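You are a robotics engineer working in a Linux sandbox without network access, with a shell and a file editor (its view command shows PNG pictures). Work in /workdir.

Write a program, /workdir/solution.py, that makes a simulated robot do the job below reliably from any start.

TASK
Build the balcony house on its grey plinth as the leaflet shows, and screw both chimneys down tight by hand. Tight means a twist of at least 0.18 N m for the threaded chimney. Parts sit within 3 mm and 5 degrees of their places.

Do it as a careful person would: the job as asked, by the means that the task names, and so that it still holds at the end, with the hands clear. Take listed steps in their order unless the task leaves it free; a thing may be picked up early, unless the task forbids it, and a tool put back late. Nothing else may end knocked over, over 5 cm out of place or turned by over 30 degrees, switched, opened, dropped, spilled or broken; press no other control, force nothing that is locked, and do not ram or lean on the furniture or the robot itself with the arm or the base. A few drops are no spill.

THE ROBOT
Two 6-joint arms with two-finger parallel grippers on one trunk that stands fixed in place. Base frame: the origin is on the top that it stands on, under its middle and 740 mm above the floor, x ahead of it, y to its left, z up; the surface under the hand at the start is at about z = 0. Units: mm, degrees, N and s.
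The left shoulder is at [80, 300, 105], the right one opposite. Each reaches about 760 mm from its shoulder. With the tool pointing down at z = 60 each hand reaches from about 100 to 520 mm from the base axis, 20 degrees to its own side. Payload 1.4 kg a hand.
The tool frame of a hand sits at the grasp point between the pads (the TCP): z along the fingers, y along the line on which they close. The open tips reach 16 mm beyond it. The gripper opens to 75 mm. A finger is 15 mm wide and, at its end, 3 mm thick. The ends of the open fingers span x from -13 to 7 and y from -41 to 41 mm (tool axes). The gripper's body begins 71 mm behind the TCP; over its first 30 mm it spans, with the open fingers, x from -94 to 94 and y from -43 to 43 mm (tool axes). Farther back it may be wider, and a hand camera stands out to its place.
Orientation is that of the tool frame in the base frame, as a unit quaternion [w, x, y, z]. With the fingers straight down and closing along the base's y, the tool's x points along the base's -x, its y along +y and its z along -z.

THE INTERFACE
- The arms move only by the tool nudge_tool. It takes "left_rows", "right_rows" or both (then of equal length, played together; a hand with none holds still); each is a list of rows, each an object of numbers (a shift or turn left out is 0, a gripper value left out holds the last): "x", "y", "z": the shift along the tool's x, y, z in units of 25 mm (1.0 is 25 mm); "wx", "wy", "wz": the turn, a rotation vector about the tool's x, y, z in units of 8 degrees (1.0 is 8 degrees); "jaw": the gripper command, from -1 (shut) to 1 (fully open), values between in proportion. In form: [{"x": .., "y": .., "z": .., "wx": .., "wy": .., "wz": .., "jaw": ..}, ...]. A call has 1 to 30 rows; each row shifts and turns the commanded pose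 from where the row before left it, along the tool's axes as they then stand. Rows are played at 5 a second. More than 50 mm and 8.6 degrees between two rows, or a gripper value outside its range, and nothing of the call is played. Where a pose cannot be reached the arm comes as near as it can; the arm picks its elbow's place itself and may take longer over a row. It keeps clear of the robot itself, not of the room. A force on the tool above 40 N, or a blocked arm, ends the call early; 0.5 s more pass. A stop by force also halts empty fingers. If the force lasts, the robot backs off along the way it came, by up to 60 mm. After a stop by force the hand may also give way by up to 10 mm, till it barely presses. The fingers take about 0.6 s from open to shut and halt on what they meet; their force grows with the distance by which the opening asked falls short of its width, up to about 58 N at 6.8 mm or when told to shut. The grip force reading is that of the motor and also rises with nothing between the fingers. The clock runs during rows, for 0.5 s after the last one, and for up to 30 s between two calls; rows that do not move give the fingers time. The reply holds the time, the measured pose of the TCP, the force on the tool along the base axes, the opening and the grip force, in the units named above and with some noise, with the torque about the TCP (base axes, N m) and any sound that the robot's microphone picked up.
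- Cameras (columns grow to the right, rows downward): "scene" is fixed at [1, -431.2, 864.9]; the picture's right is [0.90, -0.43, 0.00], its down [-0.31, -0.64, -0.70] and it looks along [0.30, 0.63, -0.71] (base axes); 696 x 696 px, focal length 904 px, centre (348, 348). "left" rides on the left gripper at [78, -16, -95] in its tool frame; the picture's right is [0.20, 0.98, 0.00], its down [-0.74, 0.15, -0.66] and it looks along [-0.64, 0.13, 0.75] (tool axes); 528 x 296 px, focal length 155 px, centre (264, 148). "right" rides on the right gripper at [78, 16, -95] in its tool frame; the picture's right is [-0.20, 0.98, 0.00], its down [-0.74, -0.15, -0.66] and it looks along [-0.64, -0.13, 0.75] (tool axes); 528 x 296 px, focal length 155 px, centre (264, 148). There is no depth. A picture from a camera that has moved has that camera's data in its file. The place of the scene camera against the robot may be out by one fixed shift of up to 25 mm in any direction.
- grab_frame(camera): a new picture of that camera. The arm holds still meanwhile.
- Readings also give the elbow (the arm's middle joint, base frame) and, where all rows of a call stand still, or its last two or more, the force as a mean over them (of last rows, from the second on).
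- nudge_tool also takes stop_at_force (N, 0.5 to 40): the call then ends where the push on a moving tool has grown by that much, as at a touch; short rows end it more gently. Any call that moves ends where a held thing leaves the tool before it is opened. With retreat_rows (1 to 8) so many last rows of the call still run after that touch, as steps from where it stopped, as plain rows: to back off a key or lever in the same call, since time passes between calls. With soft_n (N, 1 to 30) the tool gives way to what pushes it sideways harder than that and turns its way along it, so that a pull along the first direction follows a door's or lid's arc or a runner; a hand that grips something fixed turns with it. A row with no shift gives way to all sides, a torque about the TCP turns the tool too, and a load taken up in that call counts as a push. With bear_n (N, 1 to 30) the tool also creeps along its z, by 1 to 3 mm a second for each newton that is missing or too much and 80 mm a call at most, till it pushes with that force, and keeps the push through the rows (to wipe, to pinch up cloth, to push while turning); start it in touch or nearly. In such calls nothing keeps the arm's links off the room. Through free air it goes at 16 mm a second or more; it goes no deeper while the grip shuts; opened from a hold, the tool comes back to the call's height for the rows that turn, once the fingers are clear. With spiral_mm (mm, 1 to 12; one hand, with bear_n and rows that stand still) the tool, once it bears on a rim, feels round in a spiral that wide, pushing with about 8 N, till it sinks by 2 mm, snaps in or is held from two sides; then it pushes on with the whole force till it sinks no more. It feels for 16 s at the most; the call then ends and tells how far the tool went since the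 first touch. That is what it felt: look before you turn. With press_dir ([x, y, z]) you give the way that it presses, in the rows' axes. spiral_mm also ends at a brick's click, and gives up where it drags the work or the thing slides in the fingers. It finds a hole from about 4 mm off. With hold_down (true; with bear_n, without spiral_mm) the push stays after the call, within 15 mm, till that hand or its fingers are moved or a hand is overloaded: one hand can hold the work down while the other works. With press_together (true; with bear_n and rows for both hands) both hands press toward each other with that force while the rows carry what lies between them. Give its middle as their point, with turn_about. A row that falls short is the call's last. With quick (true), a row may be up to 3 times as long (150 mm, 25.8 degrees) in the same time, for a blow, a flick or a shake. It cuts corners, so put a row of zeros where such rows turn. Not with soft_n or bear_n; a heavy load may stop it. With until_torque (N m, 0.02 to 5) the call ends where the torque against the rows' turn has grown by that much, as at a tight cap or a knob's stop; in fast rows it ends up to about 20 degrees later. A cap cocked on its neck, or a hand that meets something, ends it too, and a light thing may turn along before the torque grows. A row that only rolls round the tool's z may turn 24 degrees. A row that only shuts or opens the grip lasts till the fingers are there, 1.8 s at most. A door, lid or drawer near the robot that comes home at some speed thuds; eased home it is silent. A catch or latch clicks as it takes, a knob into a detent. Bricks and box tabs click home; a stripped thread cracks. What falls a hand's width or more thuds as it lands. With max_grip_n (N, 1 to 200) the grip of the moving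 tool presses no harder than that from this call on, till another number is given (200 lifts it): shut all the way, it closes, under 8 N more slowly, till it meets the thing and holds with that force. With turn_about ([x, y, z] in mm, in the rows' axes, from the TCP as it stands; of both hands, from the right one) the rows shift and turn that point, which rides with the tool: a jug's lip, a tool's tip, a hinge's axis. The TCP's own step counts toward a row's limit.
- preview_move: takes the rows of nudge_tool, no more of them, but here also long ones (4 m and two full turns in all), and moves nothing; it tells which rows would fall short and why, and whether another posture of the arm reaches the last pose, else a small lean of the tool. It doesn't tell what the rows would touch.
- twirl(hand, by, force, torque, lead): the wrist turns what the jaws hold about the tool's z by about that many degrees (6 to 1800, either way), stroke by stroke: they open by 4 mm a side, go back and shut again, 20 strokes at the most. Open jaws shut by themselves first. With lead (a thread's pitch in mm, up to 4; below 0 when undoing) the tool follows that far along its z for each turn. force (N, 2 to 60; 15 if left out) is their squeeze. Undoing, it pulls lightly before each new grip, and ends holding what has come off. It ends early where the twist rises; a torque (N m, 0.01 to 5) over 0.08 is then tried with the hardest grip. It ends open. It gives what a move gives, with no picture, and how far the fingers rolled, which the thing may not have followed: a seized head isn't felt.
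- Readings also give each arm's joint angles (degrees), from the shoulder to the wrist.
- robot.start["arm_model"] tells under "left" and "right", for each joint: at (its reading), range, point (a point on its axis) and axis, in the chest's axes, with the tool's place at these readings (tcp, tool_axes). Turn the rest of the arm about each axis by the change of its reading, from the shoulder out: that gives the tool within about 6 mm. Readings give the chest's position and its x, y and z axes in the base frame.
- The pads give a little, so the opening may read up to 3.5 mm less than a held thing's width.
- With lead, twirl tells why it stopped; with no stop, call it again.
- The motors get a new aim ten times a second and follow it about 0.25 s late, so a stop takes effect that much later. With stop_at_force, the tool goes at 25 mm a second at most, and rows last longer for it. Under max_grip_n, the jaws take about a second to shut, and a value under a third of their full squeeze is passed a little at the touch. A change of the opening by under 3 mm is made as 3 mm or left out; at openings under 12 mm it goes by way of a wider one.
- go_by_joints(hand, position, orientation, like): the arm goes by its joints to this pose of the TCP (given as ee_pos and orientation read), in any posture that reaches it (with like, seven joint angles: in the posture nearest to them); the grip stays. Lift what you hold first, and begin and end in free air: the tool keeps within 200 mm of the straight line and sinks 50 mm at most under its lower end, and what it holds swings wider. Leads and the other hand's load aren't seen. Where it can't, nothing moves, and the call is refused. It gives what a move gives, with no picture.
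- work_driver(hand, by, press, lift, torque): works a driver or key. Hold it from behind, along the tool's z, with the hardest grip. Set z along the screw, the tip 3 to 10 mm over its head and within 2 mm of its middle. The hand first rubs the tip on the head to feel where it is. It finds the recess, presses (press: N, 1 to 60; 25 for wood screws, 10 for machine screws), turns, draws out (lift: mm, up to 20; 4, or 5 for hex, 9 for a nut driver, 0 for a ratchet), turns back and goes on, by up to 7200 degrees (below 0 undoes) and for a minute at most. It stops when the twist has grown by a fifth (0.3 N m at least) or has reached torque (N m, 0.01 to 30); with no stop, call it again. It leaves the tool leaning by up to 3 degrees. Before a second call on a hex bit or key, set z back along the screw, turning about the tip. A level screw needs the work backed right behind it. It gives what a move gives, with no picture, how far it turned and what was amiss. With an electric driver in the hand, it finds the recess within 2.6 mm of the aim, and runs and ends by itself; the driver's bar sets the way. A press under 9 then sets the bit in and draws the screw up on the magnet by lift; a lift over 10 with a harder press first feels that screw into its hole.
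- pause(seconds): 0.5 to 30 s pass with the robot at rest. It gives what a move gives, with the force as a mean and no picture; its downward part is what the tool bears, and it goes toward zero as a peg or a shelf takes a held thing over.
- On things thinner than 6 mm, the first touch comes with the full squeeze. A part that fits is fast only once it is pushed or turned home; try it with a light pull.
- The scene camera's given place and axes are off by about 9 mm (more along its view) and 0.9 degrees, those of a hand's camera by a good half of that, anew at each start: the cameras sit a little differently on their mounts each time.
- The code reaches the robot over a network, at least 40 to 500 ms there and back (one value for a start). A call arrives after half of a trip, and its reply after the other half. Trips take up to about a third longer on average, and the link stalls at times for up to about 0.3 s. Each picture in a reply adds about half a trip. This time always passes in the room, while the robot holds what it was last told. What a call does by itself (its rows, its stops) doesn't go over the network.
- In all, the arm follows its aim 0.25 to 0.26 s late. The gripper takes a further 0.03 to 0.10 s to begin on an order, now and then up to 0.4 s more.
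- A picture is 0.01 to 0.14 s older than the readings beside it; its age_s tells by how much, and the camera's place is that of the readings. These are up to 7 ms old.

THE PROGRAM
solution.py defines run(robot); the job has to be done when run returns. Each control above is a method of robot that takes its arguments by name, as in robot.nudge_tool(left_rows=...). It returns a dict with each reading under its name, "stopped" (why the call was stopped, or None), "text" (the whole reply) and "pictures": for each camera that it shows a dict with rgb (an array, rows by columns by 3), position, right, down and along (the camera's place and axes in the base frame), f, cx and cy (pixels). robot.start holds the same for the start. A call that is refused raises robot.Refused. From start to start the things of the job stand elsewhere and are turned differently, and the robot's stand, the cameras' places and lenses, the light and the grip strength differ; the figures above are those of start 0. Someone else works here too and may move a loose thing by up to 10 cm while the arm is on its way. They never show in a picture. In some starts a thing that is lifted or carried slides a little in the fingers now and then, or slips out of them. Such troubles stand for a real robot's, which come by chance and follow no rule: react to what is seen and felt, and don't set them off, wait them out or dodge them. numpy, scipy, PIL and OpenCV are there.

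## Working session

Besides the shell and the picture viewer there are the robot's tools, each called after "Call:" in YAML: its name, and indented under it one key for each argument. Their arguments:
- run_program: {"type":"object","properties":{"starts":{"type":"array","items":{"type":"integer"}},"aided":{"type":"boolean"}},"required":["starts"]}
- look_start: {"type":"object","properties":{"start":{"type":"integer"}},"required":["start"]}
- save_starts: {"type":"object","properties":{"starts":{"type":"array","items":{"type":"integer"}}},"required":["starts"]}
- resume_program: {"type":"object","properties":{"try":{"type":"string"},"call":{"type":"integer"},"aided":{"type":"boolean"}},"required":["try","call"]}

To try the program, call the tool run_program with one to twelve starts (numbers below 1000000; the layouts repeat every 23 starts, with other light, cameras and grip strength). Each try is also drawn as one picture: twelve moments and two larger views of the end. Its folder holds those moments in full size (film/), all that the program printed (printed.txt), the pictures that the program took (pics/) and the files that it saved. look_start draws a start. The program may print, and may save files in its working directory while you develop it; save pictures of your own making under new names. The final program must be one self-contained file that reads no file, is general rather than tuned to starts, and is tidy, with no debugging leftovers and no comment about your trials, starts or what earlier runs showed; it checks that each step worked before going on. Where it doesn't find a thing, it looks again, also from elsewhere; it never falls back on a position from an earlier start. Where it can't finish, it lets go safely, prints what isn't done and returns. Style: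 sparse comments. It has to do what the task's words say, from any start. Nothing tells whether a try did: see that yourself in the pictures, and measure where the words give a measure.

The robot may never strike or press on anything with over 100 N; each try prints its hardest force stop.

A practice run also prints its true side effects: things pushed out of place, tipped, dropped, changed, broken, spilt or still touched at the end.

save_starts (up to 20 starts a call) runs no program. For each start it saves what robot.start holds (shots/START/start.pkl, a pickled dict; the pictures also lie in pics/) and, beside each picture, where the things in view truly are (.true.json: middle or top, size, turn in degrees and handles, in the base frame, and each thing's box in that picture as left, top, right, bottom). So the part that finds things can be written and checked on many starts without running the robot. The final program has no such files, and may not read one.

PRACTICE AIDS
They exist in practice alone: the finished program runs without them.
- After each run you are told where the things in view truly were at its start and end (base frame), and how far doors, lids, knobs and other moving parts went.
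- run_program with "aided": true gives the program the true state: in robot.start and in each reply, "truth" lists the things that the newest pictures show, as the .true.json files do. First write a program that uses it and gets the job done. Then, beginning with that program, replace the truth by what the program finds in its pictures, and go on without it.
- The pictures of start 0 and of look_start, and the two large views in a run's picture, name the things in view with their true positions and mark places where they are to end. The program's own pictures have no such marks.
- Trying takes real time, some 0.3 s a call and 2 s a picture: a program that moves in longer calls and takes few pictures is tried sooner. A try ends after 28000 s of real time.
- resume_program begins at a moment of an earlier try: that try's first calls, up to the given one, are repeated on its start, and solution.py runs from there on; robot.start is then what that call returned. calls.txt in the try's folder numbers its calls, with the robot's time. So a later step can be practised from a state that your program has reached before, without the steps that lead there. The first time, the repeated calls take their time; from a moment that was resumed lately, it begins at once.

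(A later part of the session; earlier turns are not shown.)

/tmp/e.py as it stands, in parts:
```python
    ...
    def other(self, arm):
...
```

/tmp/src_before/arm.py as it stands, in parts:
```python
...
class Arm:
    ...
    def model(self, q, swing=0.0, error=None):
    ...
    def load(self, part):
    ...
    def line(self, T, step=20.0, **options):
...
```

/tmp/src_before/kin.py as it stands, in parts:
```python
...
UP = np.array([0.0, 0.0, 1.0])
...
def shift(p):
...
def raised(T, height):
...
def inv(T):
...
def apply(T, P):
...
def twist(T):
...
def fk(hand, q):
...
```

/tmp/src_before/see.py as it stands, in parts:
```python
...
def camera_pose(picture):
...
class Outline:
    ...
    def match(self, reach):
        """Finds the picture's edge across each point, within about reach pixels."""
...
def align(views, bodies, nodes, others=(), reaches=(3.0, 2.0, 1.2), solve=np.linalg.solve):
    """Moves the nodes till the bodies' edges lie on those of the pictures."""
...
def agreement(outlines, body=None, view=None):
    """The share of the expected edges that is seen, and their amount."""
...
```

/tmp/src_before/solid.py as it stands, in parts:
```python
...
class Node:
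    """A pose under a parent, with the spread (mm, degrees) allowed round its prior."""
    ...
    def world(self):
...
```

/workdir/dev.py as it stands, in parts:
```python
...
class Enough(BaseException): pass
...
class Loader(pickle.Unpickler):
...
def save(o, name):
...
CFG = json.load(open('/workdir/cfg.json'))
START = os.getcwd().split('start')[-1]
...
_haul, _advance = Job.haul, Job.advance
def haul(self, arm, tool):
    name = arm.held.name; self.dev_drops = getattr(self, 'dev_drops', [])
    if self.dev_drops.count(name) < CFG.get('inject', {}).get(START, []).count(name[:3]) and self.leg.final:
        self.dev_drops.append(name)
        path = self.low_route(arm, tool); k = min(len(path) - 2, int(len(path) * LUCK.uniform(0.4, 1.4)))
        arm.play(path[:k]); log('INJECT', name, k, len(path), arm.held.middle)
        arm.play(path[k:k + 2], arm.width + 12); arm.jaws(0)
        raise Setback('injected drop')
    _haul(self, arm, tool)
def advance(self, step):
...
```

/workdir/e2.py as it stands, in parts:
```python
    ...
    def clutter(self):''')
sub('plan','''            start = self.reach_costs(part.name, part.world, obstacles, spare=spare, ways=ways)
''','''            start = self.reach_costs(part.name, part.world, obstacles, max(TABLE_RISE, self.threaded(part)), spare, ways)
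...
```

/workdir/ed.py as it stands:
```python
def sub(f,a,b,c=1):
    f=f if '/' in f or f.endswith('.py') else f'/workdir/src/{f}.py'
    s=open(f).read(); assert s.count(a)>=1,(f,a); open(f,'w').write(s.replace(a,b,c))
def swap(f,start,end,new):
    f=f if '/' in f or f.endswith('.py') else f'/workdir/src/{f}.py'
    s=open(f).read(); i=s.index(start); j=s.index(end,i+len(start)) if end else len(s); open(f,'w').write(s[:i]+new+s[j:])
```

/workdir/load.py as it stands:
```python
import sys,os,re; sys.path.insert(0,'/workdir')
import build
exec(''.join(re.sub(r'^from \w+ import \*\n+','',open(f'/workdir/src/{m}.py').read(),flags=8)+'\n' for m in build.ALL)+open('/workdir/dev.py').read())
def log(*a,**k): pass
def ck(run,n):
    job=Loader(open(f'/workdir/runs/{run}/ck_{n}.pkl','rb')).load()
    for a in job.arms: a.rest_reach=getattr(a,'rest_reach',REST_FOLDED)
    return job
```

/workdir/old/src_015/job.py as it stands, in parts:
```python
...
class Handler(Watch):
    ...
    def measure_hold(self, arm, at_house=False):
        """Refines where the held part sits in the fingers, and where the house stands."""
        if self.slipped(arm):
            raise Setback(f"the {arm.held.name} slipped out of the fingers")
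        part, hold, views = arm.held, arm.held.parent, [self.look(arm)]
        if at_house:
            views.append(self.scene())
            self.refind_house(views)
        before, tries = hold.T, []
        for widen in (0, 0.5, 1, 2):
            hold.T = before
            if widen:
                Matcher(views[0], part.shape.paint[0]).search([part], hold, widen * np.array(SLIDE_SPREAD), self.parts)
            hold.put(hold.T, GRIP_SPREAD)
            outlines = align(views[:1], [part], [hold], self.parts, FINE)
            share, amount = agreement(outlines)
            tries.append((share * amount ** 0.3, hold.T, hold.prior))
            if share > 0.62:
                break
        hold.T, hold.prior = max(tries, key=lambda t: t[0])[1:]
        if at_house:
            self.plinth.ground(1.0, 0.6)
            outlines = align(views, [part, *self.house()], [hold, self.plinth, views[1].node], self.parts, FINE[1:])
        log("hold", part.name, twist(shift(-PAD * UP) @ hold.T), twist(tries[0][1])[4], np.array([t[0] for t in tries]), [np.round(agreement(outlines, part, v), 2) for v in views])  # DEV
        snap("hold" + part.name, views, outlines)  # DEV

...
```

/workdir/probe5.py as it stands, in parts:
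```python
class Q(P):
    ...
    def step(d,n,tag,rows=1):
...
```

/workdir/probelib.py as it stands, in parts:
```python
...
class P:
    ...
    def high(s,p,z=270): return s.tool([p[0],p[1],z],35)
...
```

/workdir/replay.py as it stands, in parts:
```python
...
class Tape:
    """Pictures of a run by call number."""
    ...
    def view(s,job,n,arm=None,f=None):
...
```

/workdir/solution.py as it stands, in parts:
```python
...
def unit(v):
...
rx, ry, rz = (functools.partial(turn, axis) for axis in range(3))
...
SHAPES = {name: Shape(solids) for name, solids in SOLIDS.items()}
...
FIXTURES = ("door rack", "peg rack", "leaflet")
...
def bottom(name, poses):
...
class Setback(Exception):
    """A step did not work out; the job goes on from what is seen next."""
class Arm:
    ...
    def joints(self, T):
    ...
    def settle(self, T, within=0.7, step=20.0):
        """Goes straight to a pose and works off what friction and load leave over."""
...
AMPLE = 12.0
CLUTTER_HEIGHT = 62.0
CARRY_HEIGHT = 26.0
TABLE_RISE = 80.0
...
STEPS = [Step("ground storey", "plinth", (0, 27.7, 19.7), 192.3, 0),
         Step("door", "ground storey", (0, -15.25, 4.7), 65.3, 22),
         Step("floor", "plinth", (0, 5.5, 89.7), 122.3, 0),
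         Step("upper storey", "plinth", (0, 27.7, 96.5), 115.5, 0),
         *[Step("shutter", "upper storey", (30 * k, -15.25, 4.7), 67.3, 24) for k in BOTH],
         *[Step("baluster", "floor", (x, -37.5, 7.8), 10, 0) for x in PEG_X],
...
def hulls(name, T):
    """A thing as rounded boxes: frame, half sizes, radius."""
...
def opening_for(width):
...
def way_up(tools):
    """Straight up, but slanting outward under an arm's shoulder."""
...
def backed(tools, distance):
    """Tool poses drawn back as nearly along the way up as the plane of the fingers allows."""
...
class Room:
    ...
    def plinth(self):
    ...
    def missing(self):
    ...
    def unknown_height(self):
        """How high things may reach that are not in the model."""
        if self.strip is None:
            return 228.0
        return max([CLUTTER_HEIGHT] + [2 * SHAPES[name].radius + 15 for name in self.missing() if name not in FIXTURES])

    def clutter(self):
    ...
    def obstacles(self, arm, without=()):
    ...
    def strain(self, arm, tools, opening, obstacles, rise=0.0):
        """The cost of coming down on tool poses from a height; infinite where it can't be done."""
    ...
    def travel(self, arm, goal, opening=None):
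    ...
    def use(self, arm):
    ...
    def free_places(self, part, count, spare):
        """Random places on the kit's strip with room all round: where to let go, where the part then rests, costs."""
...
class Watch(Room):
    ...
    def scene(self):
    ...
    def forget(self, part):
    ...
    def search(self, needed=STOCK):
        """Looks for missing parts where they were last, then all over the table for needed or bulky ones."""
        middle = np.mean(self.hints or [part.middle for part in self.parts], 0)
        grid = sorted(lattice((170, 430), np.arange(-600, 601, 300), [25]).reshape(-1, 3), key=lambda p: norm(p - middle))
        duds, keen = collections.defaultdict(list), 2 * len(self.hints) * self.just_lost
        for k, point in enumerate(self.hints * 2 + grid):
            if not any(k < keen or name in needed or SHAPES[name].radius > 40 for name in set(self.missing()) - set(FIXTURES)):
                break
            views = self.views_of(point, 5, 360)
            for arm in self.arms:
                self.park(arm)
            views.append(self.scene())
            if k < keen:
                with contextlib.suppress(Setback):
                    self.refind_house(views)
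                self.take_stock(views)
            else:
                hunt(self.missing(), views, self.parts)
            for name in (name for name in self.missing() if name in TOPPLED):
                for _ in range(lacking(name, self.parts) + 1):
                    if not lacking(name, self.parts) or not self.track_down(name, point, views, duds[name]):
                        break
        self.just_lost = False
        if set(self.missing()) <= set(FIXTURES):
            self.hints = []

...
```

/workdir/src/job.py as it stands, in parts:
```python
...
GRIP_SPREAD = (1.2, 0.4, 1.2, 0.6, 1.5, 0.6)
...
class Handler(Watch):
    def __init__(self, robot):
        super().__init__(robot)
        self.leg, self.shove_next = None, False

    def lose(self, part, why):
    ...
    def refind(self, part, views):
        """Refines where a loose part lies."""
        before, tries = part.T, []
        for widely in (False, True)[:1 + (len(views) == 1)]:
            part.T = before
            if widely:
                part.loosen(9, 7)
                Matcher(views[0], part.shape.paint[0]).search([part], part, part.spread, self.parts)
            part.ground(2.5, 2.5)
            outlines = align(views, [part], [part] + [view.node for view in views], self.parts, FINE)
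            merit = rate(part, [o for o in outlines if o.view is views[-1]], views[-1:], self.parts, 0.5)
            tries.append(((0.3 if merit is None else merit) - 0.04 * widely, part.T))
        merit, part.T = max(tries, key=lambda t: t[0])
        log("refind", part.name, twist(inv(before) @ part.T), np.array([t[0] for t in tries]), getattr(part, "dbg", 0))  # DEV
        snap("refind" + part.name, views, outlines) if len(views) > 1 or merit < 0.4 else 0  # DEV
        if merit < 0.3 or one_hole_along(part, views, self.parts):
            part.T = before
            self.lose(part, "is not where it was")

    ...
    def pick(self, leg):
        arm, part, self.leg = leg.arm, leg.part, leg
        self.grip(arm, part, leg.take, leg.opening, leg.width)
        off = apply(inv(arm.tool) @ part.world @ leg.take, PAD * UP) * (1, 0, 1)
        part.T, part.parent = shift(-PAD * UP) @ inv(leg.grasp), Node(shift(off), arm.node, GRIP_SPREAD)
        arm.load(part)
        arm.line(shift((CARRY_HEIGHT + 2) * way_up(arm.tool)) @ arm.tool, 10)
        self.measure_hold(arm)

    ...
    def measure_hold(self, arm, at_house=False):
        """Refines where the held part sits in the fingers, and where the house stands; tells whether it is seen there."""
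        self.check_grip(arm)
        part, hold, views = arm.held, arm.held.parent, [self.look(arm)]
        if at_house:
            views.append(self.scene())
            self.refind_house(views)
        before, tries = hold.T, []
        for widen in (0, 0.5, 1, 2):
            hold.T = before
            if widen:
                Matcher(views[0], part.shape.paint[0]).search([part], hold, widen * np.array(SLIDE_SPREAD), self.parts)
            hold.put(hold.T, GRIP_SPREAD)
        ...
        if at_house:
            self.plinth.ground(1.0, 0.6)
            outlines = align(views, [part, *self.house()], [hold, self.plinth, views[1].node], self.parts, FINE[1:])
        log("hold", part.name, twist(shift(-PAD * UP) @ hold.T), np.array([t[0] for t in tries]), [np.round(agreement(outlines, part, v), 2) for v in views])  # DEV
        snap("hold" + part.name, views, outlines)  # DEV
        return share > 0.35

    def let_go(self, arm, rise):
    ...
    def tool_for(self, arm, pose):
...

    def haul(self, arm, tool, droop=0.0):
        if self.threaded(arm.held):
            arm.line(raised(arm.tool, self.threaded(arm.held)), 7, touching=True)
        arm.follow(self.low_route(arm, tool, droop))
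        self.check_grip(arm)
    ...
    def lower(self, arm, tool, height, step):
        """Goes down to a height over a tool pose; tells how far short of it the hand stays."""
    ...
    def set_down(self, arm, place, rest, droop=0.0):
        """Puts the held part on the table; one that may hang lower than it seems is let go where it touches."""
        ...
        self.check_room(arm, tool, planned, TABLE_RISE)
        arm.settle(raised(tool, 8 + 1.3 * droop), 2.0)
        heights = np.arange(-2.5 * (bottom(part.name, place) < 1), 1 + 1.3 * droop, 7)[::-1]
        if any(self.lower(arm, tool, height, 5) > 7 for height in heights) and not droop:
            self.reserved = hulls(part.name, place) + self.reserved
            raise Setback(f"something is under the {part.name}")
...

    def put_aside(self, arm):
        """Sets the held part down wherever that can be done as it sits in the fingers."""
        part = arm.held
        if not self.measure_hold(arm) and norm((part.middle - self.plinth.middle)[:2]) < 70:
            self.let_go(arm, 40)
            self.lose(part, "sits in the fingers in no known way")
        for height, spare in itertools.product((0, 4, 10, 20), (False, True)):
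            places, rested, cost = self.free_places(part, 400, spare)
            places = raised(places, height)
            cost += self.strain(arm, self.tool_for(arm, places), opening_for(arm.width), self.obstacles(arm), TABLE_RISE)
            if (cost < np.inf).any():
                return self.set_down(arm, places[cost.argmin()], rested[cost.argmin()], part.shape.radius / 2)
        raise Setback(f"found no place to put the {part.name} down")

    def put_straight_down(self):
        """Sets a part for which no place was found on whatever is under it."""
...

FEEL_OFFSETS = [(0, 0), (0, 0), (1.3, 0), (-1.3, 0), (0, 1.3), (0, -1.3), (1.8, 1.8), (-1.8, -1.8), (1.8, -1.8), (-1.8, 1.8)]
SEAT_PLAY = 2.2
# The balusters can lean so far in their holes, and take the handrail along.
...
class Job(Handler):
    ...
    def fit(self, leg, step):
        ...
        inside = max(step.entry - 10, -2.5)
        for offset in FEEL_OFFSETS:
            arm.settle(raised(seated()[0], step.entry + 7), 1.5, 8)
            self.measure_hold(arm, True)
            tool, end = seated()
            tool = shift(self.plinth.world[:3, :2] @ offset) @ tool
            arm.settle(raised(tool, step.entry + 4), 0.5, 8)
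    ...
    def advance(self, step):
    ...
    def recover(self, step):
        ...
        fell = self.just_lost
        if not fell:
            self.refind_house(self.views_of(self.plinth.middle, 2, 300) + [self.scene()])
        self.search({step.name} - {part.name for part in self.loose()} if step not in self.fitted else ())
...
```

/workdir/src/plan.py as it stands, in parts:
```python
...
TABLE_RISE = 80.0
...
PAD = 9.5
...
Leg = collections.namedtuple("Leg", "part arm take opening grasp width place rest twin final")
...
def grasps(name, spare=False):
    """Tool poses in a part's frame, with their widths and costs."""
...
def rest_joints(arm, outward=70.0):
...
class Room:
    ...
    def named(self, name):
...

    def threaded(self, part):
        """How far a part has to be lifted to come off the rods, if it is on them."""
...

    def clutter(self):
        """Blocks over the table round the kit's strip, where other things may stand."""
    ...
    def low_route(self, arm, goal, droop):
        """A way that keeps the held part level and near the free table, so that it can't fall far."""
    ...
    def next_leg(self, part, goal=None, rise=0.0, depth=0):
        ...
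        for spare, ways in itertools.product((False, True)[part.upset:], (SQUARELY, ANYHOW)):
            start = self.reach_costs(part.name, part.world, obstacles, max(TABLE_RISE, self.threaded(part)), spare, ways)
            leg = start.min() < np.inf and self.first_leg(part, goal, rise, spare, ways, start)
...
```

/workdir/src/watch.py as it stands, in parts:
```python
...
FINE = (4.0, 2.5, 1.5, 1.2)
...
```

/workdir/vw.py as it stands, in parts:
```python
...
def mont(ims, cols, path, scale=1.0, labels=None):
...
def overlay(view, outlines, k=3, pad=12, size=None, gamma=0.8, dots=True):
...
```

```bash
cd /workdir && cat > t2.py <<'E'
exec(open('/workdir/replay.py').read())
R=collections.defaultdict(list)
for f in glob.glob('runs/0[23]*/moves.pkl')+glob.glob('runs/019*/moves.pkl'):
    M=pickle.load(open(f,'rb'))
    for a,b in zip(M,M[1:]):
        if b[8] and not a[8]: R[b[8]].append((round((fk(b[1],b[4])-fk(b[1],b[3]))[2,3],1),round(b[7][2]-a[7][2],1),f[5:-10],b[0]))
for k,v in R.items(): print(k,len(v),np.percentile([x[0] for x in v],[0,5,50,100]),sorted(v)[:3])
E
python t2.py
```

```text
ground storey 72 [-27.5  -19.59  -6.45  -1.1 ] [(-27.5, -0.4, '023_start62', 125), (-20.5, -2.3, '019_start26', 109), (-20.1, -2.3, '024_start72', 99)]
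door 40 [-7.2  -4.9  -1.85  0.7 ] [(-7.2, -1.6, '019_start33', 149), (-6.8, -1.9, '020_start48', 153), (-4.8, -3.4, '023_start79', 150)]
floor 49 [-6.5 -4.8 -2.4 -0.1] [(-6.5, -0.7, '019_start47', 245), (-5.7, -0.3, '023_start76', 162), (-4.8, -2.0, '023_start73', 203)]
upper storey 120 [-18.7  -16.8   -6.85  -2.1 ] [(-18.7, -4.8, '019_start26', 238), (-18.5, -2.2, '020_start42', 347), (-18.1, -6.8, '027_start85', 71)]
shutter 74 [-7.3  -5.44 -2.4   0.6 ] [(-7.3, -1.6, '019_start33', 271), (-6.3, -1.0, '020_start48', 401), (-6.0, -1.3, '019_start31', 304)]
baluster 150 [-7.5  -5.71 -1.45  3.4 ] [(-7.5, -1.6, '019_start37', 499), (-6.6, -1.0, '023_start79', 392), (-6.5, -0.1, '020_start45', 610)]
handrail 41 [-8.3 -5.7 -2.4  1.4] [(-8.3, -1.0, '019_start47', 529), (-8.2, -3.6, '023_start74', 445), (-5.7, -0.5, '023_start79', 422)]
roof 42 [-21.8 -21.   -9.6  -1.3] [(-21.8, -2.2, '019_start47', 564), (-21.2, -3.6, '023_start61', 594), (-21.1, -2.0, '019_start38', 550)]
chimney 77 [-6.4  -3.34 -0.2   2.7 ] [(-6.4, -1.5, '030_start77', 112), (-6.0, -1.7, '030_start31', 116), (-3.9, -1.0, '023_start78', 586)]
```

```bash
cd /workdir && cat > t3.py <<'E'
exec(open('/workdir/replay.py').read())
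for run,n in [('023_start62',125),('019_start26',109),('020_start42',347),('023_start61',594),('032_start105',142)]:
    M=pickle.load(open(f'runs/{run}/moves.pkl','rb')); print(run); t=Tape(run)
    for m in M:
        if n-1<=m[0]<=n+7: print(' ',m[0],m[2],str(m[8])[:5],fk(m[1],m[3])[:3,3].round(),(fk(m[1],m[4])-fk(m[1],m[3]))[:3,3].round(1),'lag',(m[3]-m[4]).round(1),'sag',m[6].round(1),m[7]); hand=m[1]
    job=ck(run,0); arm=job.arms[hand=='right']
    for k in (n+1,n+2,n+3):
        if k in t.pics and hand in t.pics[k]: print('   pic',k,(camera_pose(json.load(open(t.pics[k][:-3]+'json')))@inv(arm.given_mount))[:3,3])
E
python t3.py
```

```text
023_start62
  124 1 None [185. 164.  53.] [-0.5  2.   0.5] lag [-0.1 -0.3  0.7 -0.3 -0.  -0.5] sag [ 0.   0.2 -0.2 -0.1  0.2 -0.1] [-0.8 -1.1  0.4]
  125 3 groun [185. 166.  81.] [ -0.4   0.5 -27.5] lag [-0.1 -1.1 -4.4  5.5 -0.1  0.2] sag [0. 0. 0. 0. 0. 0.] [-0.4 -1.1  0. ]
  127 18 groun [ 372. -146.  283.] [-5.1  0.3 -7.1] lag [ 0.  -0.4  0.2 -2.   1.6  0.2] sag [0. 0. 0. 0. 0. 0.] [ 0.9  0.5 -3.2]
  130 2 groun [ 373. -148.  267.] [-4.4 -1.1 -3. ] lag [ 0.  -0.4  0.7 -2.2  0.8 -0.3] sag [0. 0. 0. 0. 0. 0.] [ 0.   1.1 -0.6]
  131 1 groun [ 373. -148.  267.] [-5.1 -2.1 -3.7] lag [ 0.   0.   0.1 -1.8  0.8  0.1] sag [0. 0. 0. 0. 0. 0.] [ 0.5  0.9 -1.1]
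  132 2 groun [ 376. -148.  267.] [-3.7 -1.5 -5.3] lag [-0.  -0.4  0.1 -1.8  0.4 -0. ] sag [ 0.   0.   0.1 -0.9  0.3  0. ] [-1.2 -1.2 -3.6]
   pic 126 [185.43 166.17  53.38]
   pic 128 [ 366.53 -145.82  276.18]
019_start26
  108 1 None [135. 169.  82.] [-0.  -0.8  0.5] lag [-0.   0.2 -0.3  0.2 -0.1 -0.1] sag [ 0.1  0.1 -0.4  0.  -0.  -0.1] [ 1.  -0.6 -0.1]
  109 3 groun [135. 168. 111.] [ -1.2  -8.4 -20.5] lag [ 0.2 -0.9 -1.1 -1.4  0.6  0. ] sag [0. 0. 0. 0. 0. 0.] [-0.5  0.6 -2.4]
  112 18 groun [ 334. -144.  305.] [-2.4  0.4 -3.6] lag [ 0.5  0.7 -0.5  0.   2.3  0.9] sag [ 0.  -0.5 -0.6 -0.7  0.   0. ] [-0.8  1.  -1.4]
  116 2 groun [ 335. -145.  288.] [-1.1 -0.4 -2.1] lag [ 0.2  0.2 -0.2 -0.2  0.9  0.4] sag [ 0.  -0.5 -0.6 -0.7  0.   0. ] [-1.1  0.8 -1.4]
   pic 110 [133.92 160.05  90.47]
   pic 111 [133.93 160.15  90.48]
020_start42
  346 1 None [236. 182.  51.] [-0.5 -0.3  0.5] lag [-0.1  0.2 -0.3  0.4 -0.1  0.1] sag [-0.   0.2 -0.3 -0.  -0.1  0. ] [-1.4 -0.4  0.4]
  347 3 upper [236. 181.  79.] [ -2.7  -9.1 -18.5] lag [-0.1 -1.  -0.9 -1.5 -0.1  0. ] sag [0. 0. 0. 0. 0. 0.] [ 0.3 -0.5 -1.8]
  349 19 upper [ 404. -273.  278.] [-5.5 -5.4 -5.4] lag [ 0.2  1.  -1.3 -0.4 -2.1  0.2] sag [ 0.  -0.5 -0.4 -0.7  0.   0. ] [-0.6  0.6 -2.4]
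  352 2 upper [ 403. -275.  261.] [-2.6 -5.  -2.9] lag [ 0.3  0.4 -0.3 -0.5 -1.6  0.2] sag [ 0.  -0.5 -0.4 -0.7  0.   0. ] [ 0.9 -0.3  0.3]
  353 1 upper [ 403. -275.  261.] [-1.2 -3.3 -3. ] lag [ 0.   0.3 -0.5  0.1 -1.4 -0.2] sag [ 0.  -0.4 -0.6 -0.9 -0.6  0. ] [-0.8  0.8 -2.9]
  354 2 upper [ 403. -271.  261.] [-0.3 -2.9 -1.9] lag [ 0.2 -0.  -0.  -0.2 -0.8 -0.2] sag [ 0.  -0.4 -0.6 -0.9 -0.9  0. ] [ 0.9 -0.2 -2.4]
   pic 348 [233.54 172.2   60.52]
   pic 350 [ 398.12 -277.91  272.05]
023_start61
  593 1 None [393. 202.  53.] [0.4 0.6 0.2] lag [ 0.  -0.1 -0.   0.3  0.2  0.3] sag [ 0.  -0.  -0.   0.   0.1  0. ] [ 0.3 -0.5  1.1]
  594 3 roof [393. 202.  81.] [ -2.6  -5.1 -21.2] lag [ 0.  -1.5 -0.4 -1.1 -0.   0.1] sag [0. 0. 0. 0. 0. 0.] [-0.1 -0.4 -2.5]
  597 23 roof [ 405. -202.  279.] [-1.2 -0.8 -1.1] lag [-0.2  0.6 -0.7  0.4 -0.8 -0.2] sag [ 0.  -0.7 -0.2 -0.6  0.   0. ] [-1.1  0.3 -1.6]
  600 2 roof [ 407. -203.  262.] [-0.4 -1.1 -2.1] lag [ 0.1  0.1 -0.3 -0.1 -0.2  0.2] sag [-0.  -0.5 -0.4 -0.4 -0.3 -0. ] [-0.5 -0.2  0.5]
   pic 595 [390.93 196.59  59.44]
   pic 596 [390.83 196.69  59.44]
032_start105
  141 1 None [170. 198.  55.] [1.3 0.3 0.5] lag [ 0.2 -0.   0.1  0.   0.3  0.1] sag [-0.1 -0.2  0.1 -0.1 -0.1  0.1] [-0.1 -1.  -0.4]
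  142 1 None [169. 198.  55.] [-0.4  0.2 -0.4] lag [-0.1 -0.1 -0.   0.2 -0.1 -0.1] sag [-0.1 -0.2  0.1 -0.1 -0.1  0.1] [1.1 1.7 0.3]
  143 1 None [169. 198.  55.] [-0.5 -0.2 -1.2] lag [-0.  -0.1 -0.1  0.1 -0.  -0.1] sag [-0.1 -0.2  0.1 -0.1 -0.1  0.1] [-0.1  1.8 -0.1]
  144 3 groun [169. 198.  82.] [ -1.9  -9.4 -19.4] lag [ 0.  -1.  -1.  -1.5 -0.1  0. ] sag [0. 0. 0. 0. 0. 0.] [-0.7 -0.2 -2.5]
  146 19 groun [ 335. -136.  283.] [-5.7  0.1 -1.9] lag [-0.2  0.6 -0.2 -0.9  1.3  0.2] sag [ 0.  -0.5 -0.5 -0.7  0.   0. ] [-0.2  0.4 -0.6]
  149 3 groun [ 336. -138.  266.] [-3.5 -0.5 -2.3] lag [-0.1  0.1  0.  -1.1  0.6 -0.3] sag [-0.  -0.5 -0.6 -1.1  0.5  0. ] [-0.4  0.9 -0.1]
   pic 145 [166.75 188.13  62.61]
```

```bash
cd /workdir
cp old/src_031/parts.py src/parts.py && cat > e3.py <<'E'
from ed import *
swap('plan','    def threaded(self','    def clutter(self):','')
sub('plan','obstacles, max(TABLE_RISE, self.threaded(part)), spare, ways)','obstacles, spare=spare, ways=ways)')
sub('job','''        if self.threaded(arm.held):
            arm.line(raised(arm.tool, self.threaded(arm.held)), 7, touching=True)
''','')
sub('dev.py','def haul(self, arm, tool):','def haul(self, arm, tool, droop=0.0):')
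sub('dev.py','self.low_route(arm, tool)','self.low_route(arm, tool, droop)')
sub('dev.py','    _haul(self, arm, tool)','    _haul(self, arm, tool, droop)')
E
python e3.py; grep -n "LEG\|hold gr" runs/032_start105/log.txt | head -8 | cut -c1-200; ls runs/032_start105/ck*; cat > t4.py <<'E'
exec(open('/workdir/replay.py').read())
job=ck('032_start105',int(sys.argv[1])); t=Tape('031_start105'); arm=job.arms[1]
P=lambda n:glob.glob(f'runs/031_start105/pics/{n}_*.png')[0]
arm.other.q=rest_joints(arm.other); arm.other.node.T=arm.other.model(arm.other.q)[-1]; arm.width=42.
part=job.named('ground storey')[0]
best=[]
v=t.view(job,0,arm,P(198))
for g,w,c in zip(*grasps('ground storey')):
    part.T,part.parent=shift(-PAD*UP)@inv(g),Node(shift(PAD*UP),arm.node,GRIP_SPREAD)
    if part.world[2,2]>0.99:
        o=align([v],[part],[part.parent],job.parts,FINE); best.append((agreement(o)[0]*agreement(o)[1]**.3,g,part.parent.T)); print(apply(g,PAD*UP),np.degrees(np.arccos(-g[2,2])).round(),np.round(agreement(o),2),twist(shift(-PAD*UP)@part.parent.T),part.middle)
save((job,best),'v/t4.pkl')
E
python t4.py $(grep "LEG ground storey right" runs/032_start105/log.txt | head -1 | sed 's/\[\([0-9]*\) .*/\1/')
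```

```text
141:[84 186s cpu15] LEG ground storey left [204.2  191.61] pinch [54.    1.65 40.  ] lean 0.0 [ 1.   31.31  0.    0.  ]
156:[111 261s cpu27] LEG ground storey left [187.8  245.18] pinch [54.    1.65 40.  ] lean 14.0 [ 1.   31.63  0.    0.  ]
162:[120 280s cpu28] hold ground storey [ 0.92 -0.05  0.88  0.24  0.19  0.46] [3.74] [array([  0.77, 195.5 ])]
164:[122 287s cpu28] hold ground storey [ 0.74 -0.05  0.59  0.2  -0.05  0.49] [3.92] [array([  0.8 , 198.68])]
167:[128 295s cpu28] LEG ground storey right final pinch [-54.     1.65  40.  ] lean 56.0 [ 0. 17.  0.  0.]
174:[145 326s cpu29] hold ground storey [-3.16 -0.14 -0.64  0.35 -0.02 -0.09] [2.95] [array([ 0.77, 86.64])]
177:[148 331s cpu29] hold ground storey [-3.6  -0.24 -0.25  0.69 -0.13 -0.61] [2.96] [array([ 0.75, 84.73]), array([  0.86, 127.84])]
180:[153 336s cpu29] hold ground storey [-3.57 -0.22 -0.26  0.68 -0.09 -0.71] [3.06] [array([ 0.77, 84.74]), array([  0.85, 125.46])]
runs/032_start105/ck_0.pkl
runs/032_start105/ck_128.pkl
runs/032_start105/ck_170.pkl
runs/032_start105/ck_199.pkl
runs/032_start105/ck_233.pkl
runs/032_start105/ck_254.pkl
runs/032_start105/ck_291.pkl
runs/032_start105/ck_320.pkl
runs/032_start105/ck_62.pkl
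runs/032_start105/ck_84.pkl
runs/032_start105/ck_88.pkl
[-42.     1.65  54.  ] 49.0 [ 0.24 90.37] [-3.38  0.08  2.74 -0.12 -2.21 -0.26] [190.93 167.46  34.58]
[-42.     1.65  54.  ] 56.0 [  0.23 100.35] [-0.02 -0.21 -0.29  0.15  0.05 -0.59] [190.77 159.94  27.05]
[-42.     1.65  54.  ] 49.0 [  0.09 160.21] [ 0.33  0.01  0.15 -0.04  0.04  0.15] [182.47  78.9   28.02]
[-42.     1.65  54.  ] 56.0 [ 0.11 87.1 ] [ 0.1   0.01 -0.15 -0.34  1.02  0.58] [182.34  76.32  34.32]
[42.    1.65 54.  ] 49.0 [  0.09 156.99] [ 0.15  0.   -0.02 -0.04 -0.1   0.15] [185.78  78.74  28.08]
[42.    1.65 54.  ] 56.0 [ 0.11 87.1 ] [ 0.1   0.01 -0.15 -0.34  1.02  0.58] [185.64  76.13  34.19]
[42.    1.65 54.  ] 49.0 [ 0.19 82.18] [-3.03  0.12  2.54 -0.47 -1.52  0.26] [187.39 167.09  34.02]
[42.    1.65 54.  ] 56.0 [ 0.17 88.04] [ 0.08 -0.2  -0.27  0.05  0.12 -0.38] [187.41 160.05  26.98]
[-54.     1.65  40.  ] 49.0 [ 0.81 91.02] [-0.31 -0.43 -1.72  0.7   3.21 -0.05] [192.67 172.45  44.75]
[-54.     1.65  40.  ] 56.0 [ 0.88 88.33] [-0.36 -0.2  -1.01  0.34  0.23 -0.07] [192.07 172.56  40.59]
[-54.     1.65  52.  ] 49.0 [ 0.41 79.76] [ 1.02 -0.07 -2.41  0.53  2.38 -0.36] [191.76 171.26  32.94]
[-54.     1.65  52.  ] 56.0 [ 0.46 82.65] [ 0.13 -0.12 -1.49  0.14 -0.43 -0.15] [191.44 171.18  29.16]
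[54.    1.65 40.  ] 49.0 [ 0.8  83.38] [-0.23 -0.28 -2.01  0.63  1.91  0.06] [189.26 172.52  46.17]
[54.    1.65 40.  ] 56.0 [ 0.88 76.9 ] [-0.36 -0.21 -1.    0.36  0.3  -0.07] [188.79 172.76  40.59]
[54.    1.65 52.  ] 49.0 [ 0.38 70.71] [ 0.8  -0.08 -2.55  0.57  2.   -0.3 ] [188.55 171.59  33.61]
[54.    1.65 52.  ] 56.0 [ 0.38 71.06] [ 0.18 -0.1  -1.51  0.22 -0.36 -0.14] [188.19 171.3   29.15]
```

```bash
cd /workdir && cat > t5.py <<'E'
exec(open('/workdir/replay.py').read())
job,best=Loader(open('v/t4.pkl','rb')).load(); t=Tape('031_start105'); arm=job.arms[1]
P=lambda n:glob.glob(f'runs/031_start105/pics/{n}_*.png')[0]
part=job.named('ground storey')[0]; _,g,T=best[9]
part.T,part.parent=shift(-PAD*UP)@inv(g),Node(T,arm.node,GRIP_SPREAD); arm.held=part
job.leg=Leg(part,arm,g,55,g,43.3,None,None,None,True)
class R:
    def grab_frame(s,camera): t.f=P(s.scene if camera=='scene' else s.hand); return t.grab_frame(camera)
job.robot=r=R(); TT=[]
def log(*a,**k): print(*[round(float(x),2) if isinstance(x,float) else x for x in a]) if 'still' not in a[0] else 0
def snap(tag,views,o): TT.extend(overlay(v,o,size=(520,400)) for v in views)
r.hand,r.scene=200,201; t0=time.time(); print(job.measure_hold(arm,True),time.time()-t0)
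r.hand=205; print(job.measure_hold(arm))
mont(TT,3,'v/m.jpg')
E
python t5.py
```

```text
house [13.71 -8.28  0.26 -0.06 -0.05 -4.04] [0.18 0.2  0.48 0.2  0.49 0.21 0.48 0.2  0.49] [array([  0.27, 105.44]), array([  0.59, 235.26])]
hold try 0 0.33 90.37 [ 1.23  0.    2.29 -0.15 -0.54  0.29]
hold try 0.5 0.34 102.33 [ 7.64 -0.18  0.65 -0.27  4.31  0.49]
hold try 1 0.41 85.74 [-6.44  0.01 12.47  0.73 17.34  0.28]
hold try 2 0.34 183.76 [11.95 -0.45 -7.22 -1.15 38.91 -0.62]
hold ground storey [ 0.36 -0.07  1.74 -0.3  -0.23 -0.11] [1.26 0.   0.   0.  ] [array([ 0.33, 90.32]), array([  0.1 , 128.22])]
True 0.5784482955932617
hold try 0 0.34 87.56 [ 0.85 -0.09  1.25 -0.52  0.05  0.56]
hold try 0.5 0.34 91.25 [-9.78 -0.05  5.34 -0.26 14.46  0.29]
hold try 1 0.24 159.4 [-3.43 -0.02 -4.84 -1.36 39.11 -0.73]
hold try 2 0.26 199.87 [-26.23   0.28  -0.15  -1.17  65.82  -0.76]
hold ground storey [ 1.2  -0.15  3.   -0.82 -0.18  0.45] [1.3 0.  0.  0. ] [array([  0.04, 199.87])]
True
```

View /workdir/v/m.jpg

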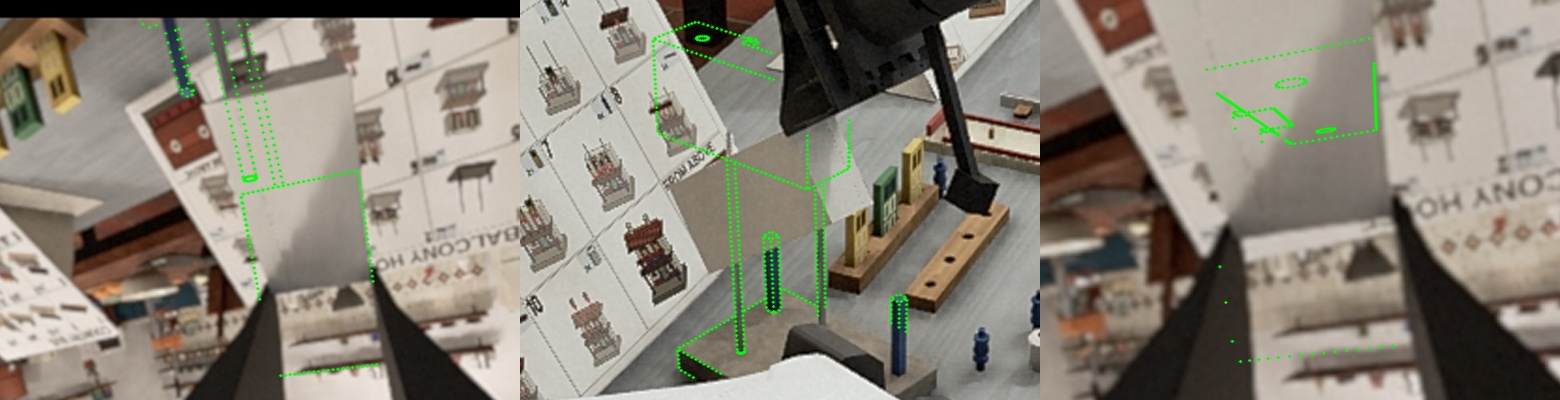

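```bash
cd /workdir && cat > t6.py <<'E'
import glob,re,numpy as np,collections
num=r'-?\d+\.?\d*(?:e-?\d+)?'
R=collections.defaultdict(list)
for f in sorted(glob.glob('runs/0[23]*/log.txt')+glob.glob('runs/019*/log.txt')):
    for l in open(f):
        m=re.match(r'\[(\d+) .*?\] hold (\D+) \[(.*?)\] \[(.*?)\] (.*)',l)
        if m:
            v=[float(x) for x in re.findall(num,m[5])]
            if len(v)==4: R[m[2]].append((round(v[0]+2.5/max(v[1],5),2),round(v[1]),v[2],round(v[3]),f[5:-8],m[1]))
for k,v in R.items(): print(k,len(v),np.percentile([x[0] for x in v],[0,5,50]),sorted(v)[:4],'\n    scene',sorted(x[2] for x in v if x[3]>50)[:8])
E
python t6.py
```

```text
ground storey 78 [0.67   0.7185 0.83  ] [(0.67, 81, 0.72, 464, '023_start61', '154'), (0.68, 82, 0.74, 466, '023_start61', '148'), (0.68, 90, 0.45, 363, '032_start114', '159'), (0.71, 83, 0.89, 159, '020_start57', '116')] 
    scene [0.45, 0.46, 0.67, 0.67, 0.68, 0.68, 0.7, 0.7]
door 79 [0.72 0.77 0.83] [(0.72, 115, 0.55, 6, '023_start61', '187'), (0.74, 118, 0.53, 19, '019_start39', '196'), (0.76, 124, 0.64, 50, '032_start105', '184'), (0.77, 97, 0.73, 28, '020_start59', '236')] 
    scene [0.7, 0.75]
floor 74 [0.66   0.6965 0.8   ] [(0.66, 227, 0.84, 208, '023_start61', '253'), (0.68, 228, 0.82, 211, '023_start61', '249'), (0.68, 248, 0.88, 214, '019_start32', '189'), (0.69, 193, 0.0, 0, '019_start40', '192')] 
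    scene [0.76, 0.77, 0.79, 0.79, 0.8, 0.8, 0.8, 0.81]
upper storey 74 [0.6    0.6465 0.81  ] [(0.6, 83, 0.75, 397, '023_start61', '312'), (0.62, 78, 0.85, 144, '020_start57', '328'), (0.63, 84, 0.76, 322, '019_start38', '244'), (0.64, 82, 0.77, 401, '023_start61', '307')] 
    scene [0.56, 0.57, 0.59, 0.69, 0.74, 0.75, 0.75, 0.75]
shutter 154 [0.76 0.79 0.89] [(0.76, 71, 0.8, 34, '019_start33', '309'), (0.76, 112, 0.64, 31, '019_start39', '395'), (0.77, 41, 0.0, 0, '020_start53', '357'), (0.77, 139, 0.0, 0, '023_start77', '300')] 
    scene [0.8, 0.82, 0.84, 0.86, 0.86, 0.86, 0.88]
baluster 310 [0.56  0.68  0.815] [(0.56, 10, 0.0, 0, '023_start77', '415'), (0.56, 14, 0.14, 1, '019_start39', '666'), (0.59, 11, 0.2, 3, '023_start72', '438'), (0.62, 9, 0.54, 6, '020_start59', '413')] 
    scene []
handrail 71 [0.59  0.625 0.72 ] [(0.59, 105, 0.52, 52, '019_start36', '482'), (0.59, 120, 0.82, 124, '023_start77', '470'), (0.62, 104, 0.78, 97, '020_start53', '545'), (0.62, 126, 0.8, 124, '023_start77', '475')] 
    scene [0.52, 0.54, 0.66, 0.73, 0.75, 0.76, 0.76, 0.77]
roof 76 [0.52  0.59  0.675] [(0.52, 174, 0.79, 264, '023_start77', '509'), (0.52, 176, 0.78, 268, '023_start77', '504'), (0.53, 224, 0.75, 216, '019_start38', '555'), (0.56, 228, 0.73, 181, '019_start38', '558')] 
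    scene [0.71, 0.72, 0.73, 0.73, 0.73, 0.74, 0.74, 0.75]
chimney 229 [0.61  0.644 0.78 ] [(0.61, 44, 0.72, 12, '019_start26', '531'), (0.61, 46, 0.8, 13, '023_start72', '851'), (0.61, 51, 0.69, 11, '019_start39', '857'), (0.61, 51, 0.8, 18, '023_start77', '554')] 
    scene []
```

```bash
cd /workdir && cat > t7.py <<'E'
import glob,re,numpy as np,collections
num=r'-?\d+\.?\d*(?:e-?\d+)?'
R=collections.defaultdict(list)
for f in sorted(glob.glob('runs/0[23]*/log.txt')+glob.glob('runs/019*/log.txt')):
    T=[]
    for l in open(f):
        if 'hold try' in l: T.append([float(x) for x in re.findall(num,l)][:3])
        m=re.match(r'\[(\d+) .*?\] hold (\D+) \[(.*?)\] \[(.*?)\] (.*)',l)
        if m:
            t=[float(x) for x in re.findall(num,m[4])]; b=T[int(np.argmax(t))]; T=[]
            if len(re.findall(num,m[5]))==2: R[m[2]].append((round(b[1]+2.5/max(b[2],5),2),round(b[2]),f[5:-8],m[1]))
for k,v in R.items(): print(k,len(v),np.percentile([x[0] for x in v],[0,5,50]),sorted(v)[:4])
E
python t7.py
```

```text
ground storey 113 [0.41 0.76 0.83] [(0.41, 148, '032_start114', '132'), (0.43, 149, '032_start114', '130'), (0.48, 93, '032_start114', '270'), (0.71, 190, '019_start32', '99')]
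door 40 [0.75   0.7785 0.85  ] [(0.75, 67, '020_start48', '237'), (0.75, 137, '023_start77', '131'), (0.78, 119, '023_start74', '149'), (0.78, 122, '019_start39', '190')]
floor 58 [0.67 0.71 0.79] [(0.67, 224, '023_start61', '246'), (0.69, 250, '019_start32', '186'), (0.71, 202, '020_start53', '161'), (0.71, 239, '020_start41', '172')]
upper storey 202 [0.53  0.67  0.795] [(0.53, 212, '019_start39', '293'), (0.54, 221, '019_start39', '295'), (0.63, 98, '019_start37', '233'), (0.64, 200, '027_start77', '253')]
shutter 74 [0.76  0.803 0.9  ] [(0.76, 67, '019_start33', '273'), (0.77, 119, '023_start77', '266'), (0.79, 109, '023_start61', '336'), (0.79, 121, '023_start77', '292')]
baluster 158 [0.62 0.7  0.86] [(0.62, 16, '020_start59', '482'), (0.65, 15, '019_start39', '663'), (0.66, 13, '023_start77', '321'), (0.67, 7, '019_start47', '458')]
handrail 47 [0.61  0.663 0.75 ] [(0.61, 123, '019_start31', '463'), (0.65, 115, '019_start36', '479'), (0.66, 118, '023_start77', '467'), (0.67, 131, '023_start72', '581')]
roof 47 [0.55  0.623 0.71 ] [(0.55, 186, '020_start41', '441'), (0.62, 175, '023_start77', '501'), (0.62, 189, '023_start74', '480'), (0.63, 201, '023_start79', '452')]
chimney 85 [0.54  0.654 0.79 ] [(0.54, 55, '023_start61', '629'), (0.55, 50, '019_start39', '837'), (0.56, 62, '023_start77', '691'), (0.6, 46, '020_start57', '658')]
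```

```bash
cd /workdir && cat > e4.py <<'E'
from ed import *
sub('job','''        self.leg, self.shove_next = None, False
''','''        self.leg, self.shove_next, self.sure_hold = None, False, True
''')
sub('job','''        arm, part, self.leg = leg.arm, leg.part, leg
''','''        arm, part, self.leg, self.sure_hold = leg.arm, leg.part, leg, True
''')
sub('job','''and where the house stands; tells whether it is seen there."""''','''and where the house stands."""''')
sub('job','''self.parts, FINE[1:])
        log("hold", part.name''','''self.parts, FINE[1:])
            from_afar, amount = agreement(outlines, part, views[1])
            share = from_afar if amount > 100 else share
        log("hold", part.name''')
sub('job','''        return share > 0.35
''','''        if share < 0.46 and self.sure_hold and self.setbacks < 5:
            self.sure_hold = False
            raise Setback(f"the {part.name} does not sit in the fingers as it should")
''')
swap('job','        arm.settle(raised(tool, 8 + 1.3 * droop), 2.0)','            self.reserved = hulls(part.name, place)','''        arm.settle(raised(tool, 8 + 1.2 * droop), 2.0)
        for height in np.arange(-2.5 * (bottom(part.name, place) < 1), 1 + droop, 12)[::-1]:
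            short = self.lower(arm, tool, height, 5)
            if short > 25:
                break
        if short > 7 and not droop:
''')
swap('job','    def put_aside(self','    def put_straight_down','''    def put_aside(self, arm):
        """Sets the held part down wherever that can be done; if its hold was unsure, it is looked for anew."""
        self.measure_hold(arm)
        part, sure, self.sure_hold = arm.held, self.sure_hold, False
        droop = part.shape.radius * (0.3 if sure else 1.1)
        for height, spare in itertools.product((0, 4, 10, 20), (False, True)):
            places, rested, cost = self.free_places(part, 400, spare)
            places, rise = raised(places, height), max(TABLE_RISE, CARRY_HEIGHT + droop)
            cost += self.strain(arm, self.tool_for(arm, places), opening_for(arm.width), self.obstacles(arm), rise)
            if (cost < np.inf).any():
                self.set_down(arm, places[cost.argmin()], rested[cost.argmin()], droop)
                return None if sure else self.forget(part)
        raise Setback(f"found no place to put the {part.name} down")

''')
swap('job','FEEL_OFFSETS = ','SEAT_PLAY','''FEEL_RADII = 0.75 * np.sqrt([0, *range(17)])
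# A held chimney looks so much nearer to the hand's camera than it is.
CHIMNEY_GLARE = 0.6
''')
sub('job','''        for offset in FEEL_OFFSETS:
''','''        inward = CHIMNEY_GLARE * (step.name == "chimney") * unit((arm.foot - planned[:3, 3]) * (1, 1, 0))
        for k, radius in enumerate(FEEL_RADII):
''')
sub('job','''shift(self.plinth.world[:3, :2] @ offset) @ tool''','''shift(inward + radius * rz(137.5 * (k + self.setbacks))[:3, 0]) @ tool''')
sub('job','''        if not fell:
''','''        if not fell and self.named("plinth"):
''')
sub('watch','''            if k < keen:
''','''            if k < keen and self.named("plinth"):
''')
sub('plan','''        if self.strip is None:
            return 228.0
        return max([CLUTTER_HEIGHT] + [2 * SHAPES[name].radius + 15 for name in self.missing() if name not in FIXTURES])
''','''        sizes = [2 * SHAPES[name].radius + 15 for name in self.missing() if name not in FIXTURES]
        return KIT_HEIGHT if self.strip is None else min(max([CLUTTER_HEIGHT] + sizes), KIT_HEIGHT)
''')
sub('plan','CLUTTER_HEIGHT = 62.0\n','CLUTTER_HEIGHT, KIT_HEIGHT = 62.0, 228.0\n')
E
python e4.py; sed -i 's/CHIMNEY_GLARE/CHIMNEY_NEARER/' src/job.py; cat giveup.py relay.py; cat > swivel.py <<'E'
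_haul2, _pick2, _grip2 = Job.haul, Job.pick, Job.grip
def pick(self, leg):
    # test of the recovery: the part is taken by its very corner, so that it hangs askew
    want = CFG.get('corner', {}).get(START, []); done = self.__dict__.setdefault('dev_corner', [])
    if leg.final and leg.part.name[:3] in want and leg.part.name not in done:
        done.append(leg.part.name); part = leg.part
        p = apply(leg.grasp, PAD * UP); d = np.array([np.sign(p[0] or 1) * (part.shape.high[0, 0] - 2.5), p[1], part.shape.high[:, 2].max() - 2.5]) - p
        arm, self.leg, self.sure_hold = leg.arm, leg, False
        self.grip(arm, part, shift(d) @ leg.take, leg.opening, leg.width)
        part.T, part.parent = shift(-PAD * UP) @ inv(leg.grasp), Node(shift(PAD * UP), arm.node, GRIP_SPREAD)
        arm.load(part); log('INJECT corner', d)
        arm.line(shift(140 * way_up(arm.tool)) @ arm.tool, 10); self.scene()
        self.sure_hold = True
        return self.measure_hold(arm)
    _pick2(self, leg)
def grip(self, arm, part, *a):
    if part.name == 'plinth' and START in CFG.get('plinth', []) and not self.__dict__.get('dev_pl'):
        self.dev_pl = True; self.travel(self.use(arm), arm.joints(backed(part.world @ a[0], TABLE_RISE)), a[1]); log('INJECT plinth'); self.lose(part, 'is not where it was')
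    _grip2(self, arm, part, *a)
def advance2(self, step):
    if STEPS.index(step) >= CFG.get('stop', {}).get(START, 99): raise Enough('enough')
    advance(self, step)
Job.pick, Job.grip, Job.advance = pick, grip, advance2
E
echo '{"clock":4000,"corner":{"105":["gro","upp"],"111":["gro","upp"],"110":["gro"]},"plinth":["110","111"],"stop":{"105":4,"111":4,"110":1,"114":2}}' > cfg.json; python build.py job dev.py swivel.py; python -c "import ast;ast.parse(open('solution.py').read())"; python lint.py | tail -5
```

```text
MOST_SETBACKS = 0
def _haul2(self, arm, tool):
    path = self.low_route(arm, tool); arm.play(path[:max(2, len(path) // 2)]); log('GIVE UP with', arm.held.name, arm.held.middle)
    raise Setback('test of giving up')
def _no_place(self, arm): raise Setback('test: no place')
Job.haul, Job.put_aside = _haul2, _no_place
_down = Job.put_straight_down
def _down2(self):
    held = [a.held for a in self.arms if a.held]
    try: _down(self)
    except Exception: log(traceback.format_exc()); raise
    log('PUT DOWN', [(p.name, p.middle, bottom(p.name, p.world)) for p in held])
Job.put_straight_down = _down2
def _relay(self, step):
    if not self.surveyed: return self.survey()
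    self.dev_n = getattr(self, 'dev_n', 0) + 1
    if self.dev_n > 16: raise Enough('enough')
    self.setbacks = 1
    leg = self.next_leg(self.named('upper storey')[0])
    e = shift(LUCK.uniform(-3, 3, 3) * (1, 0, 1)); log('ERR', e[:3, 3])
    self.carry(leg._replace(take=leg.take @ e, grasp=leg.grasp @ e))
Job.advance = _relay
unused __getattr__
unused _haul2
unused io
unused persistent_id
unused persistent_load
```

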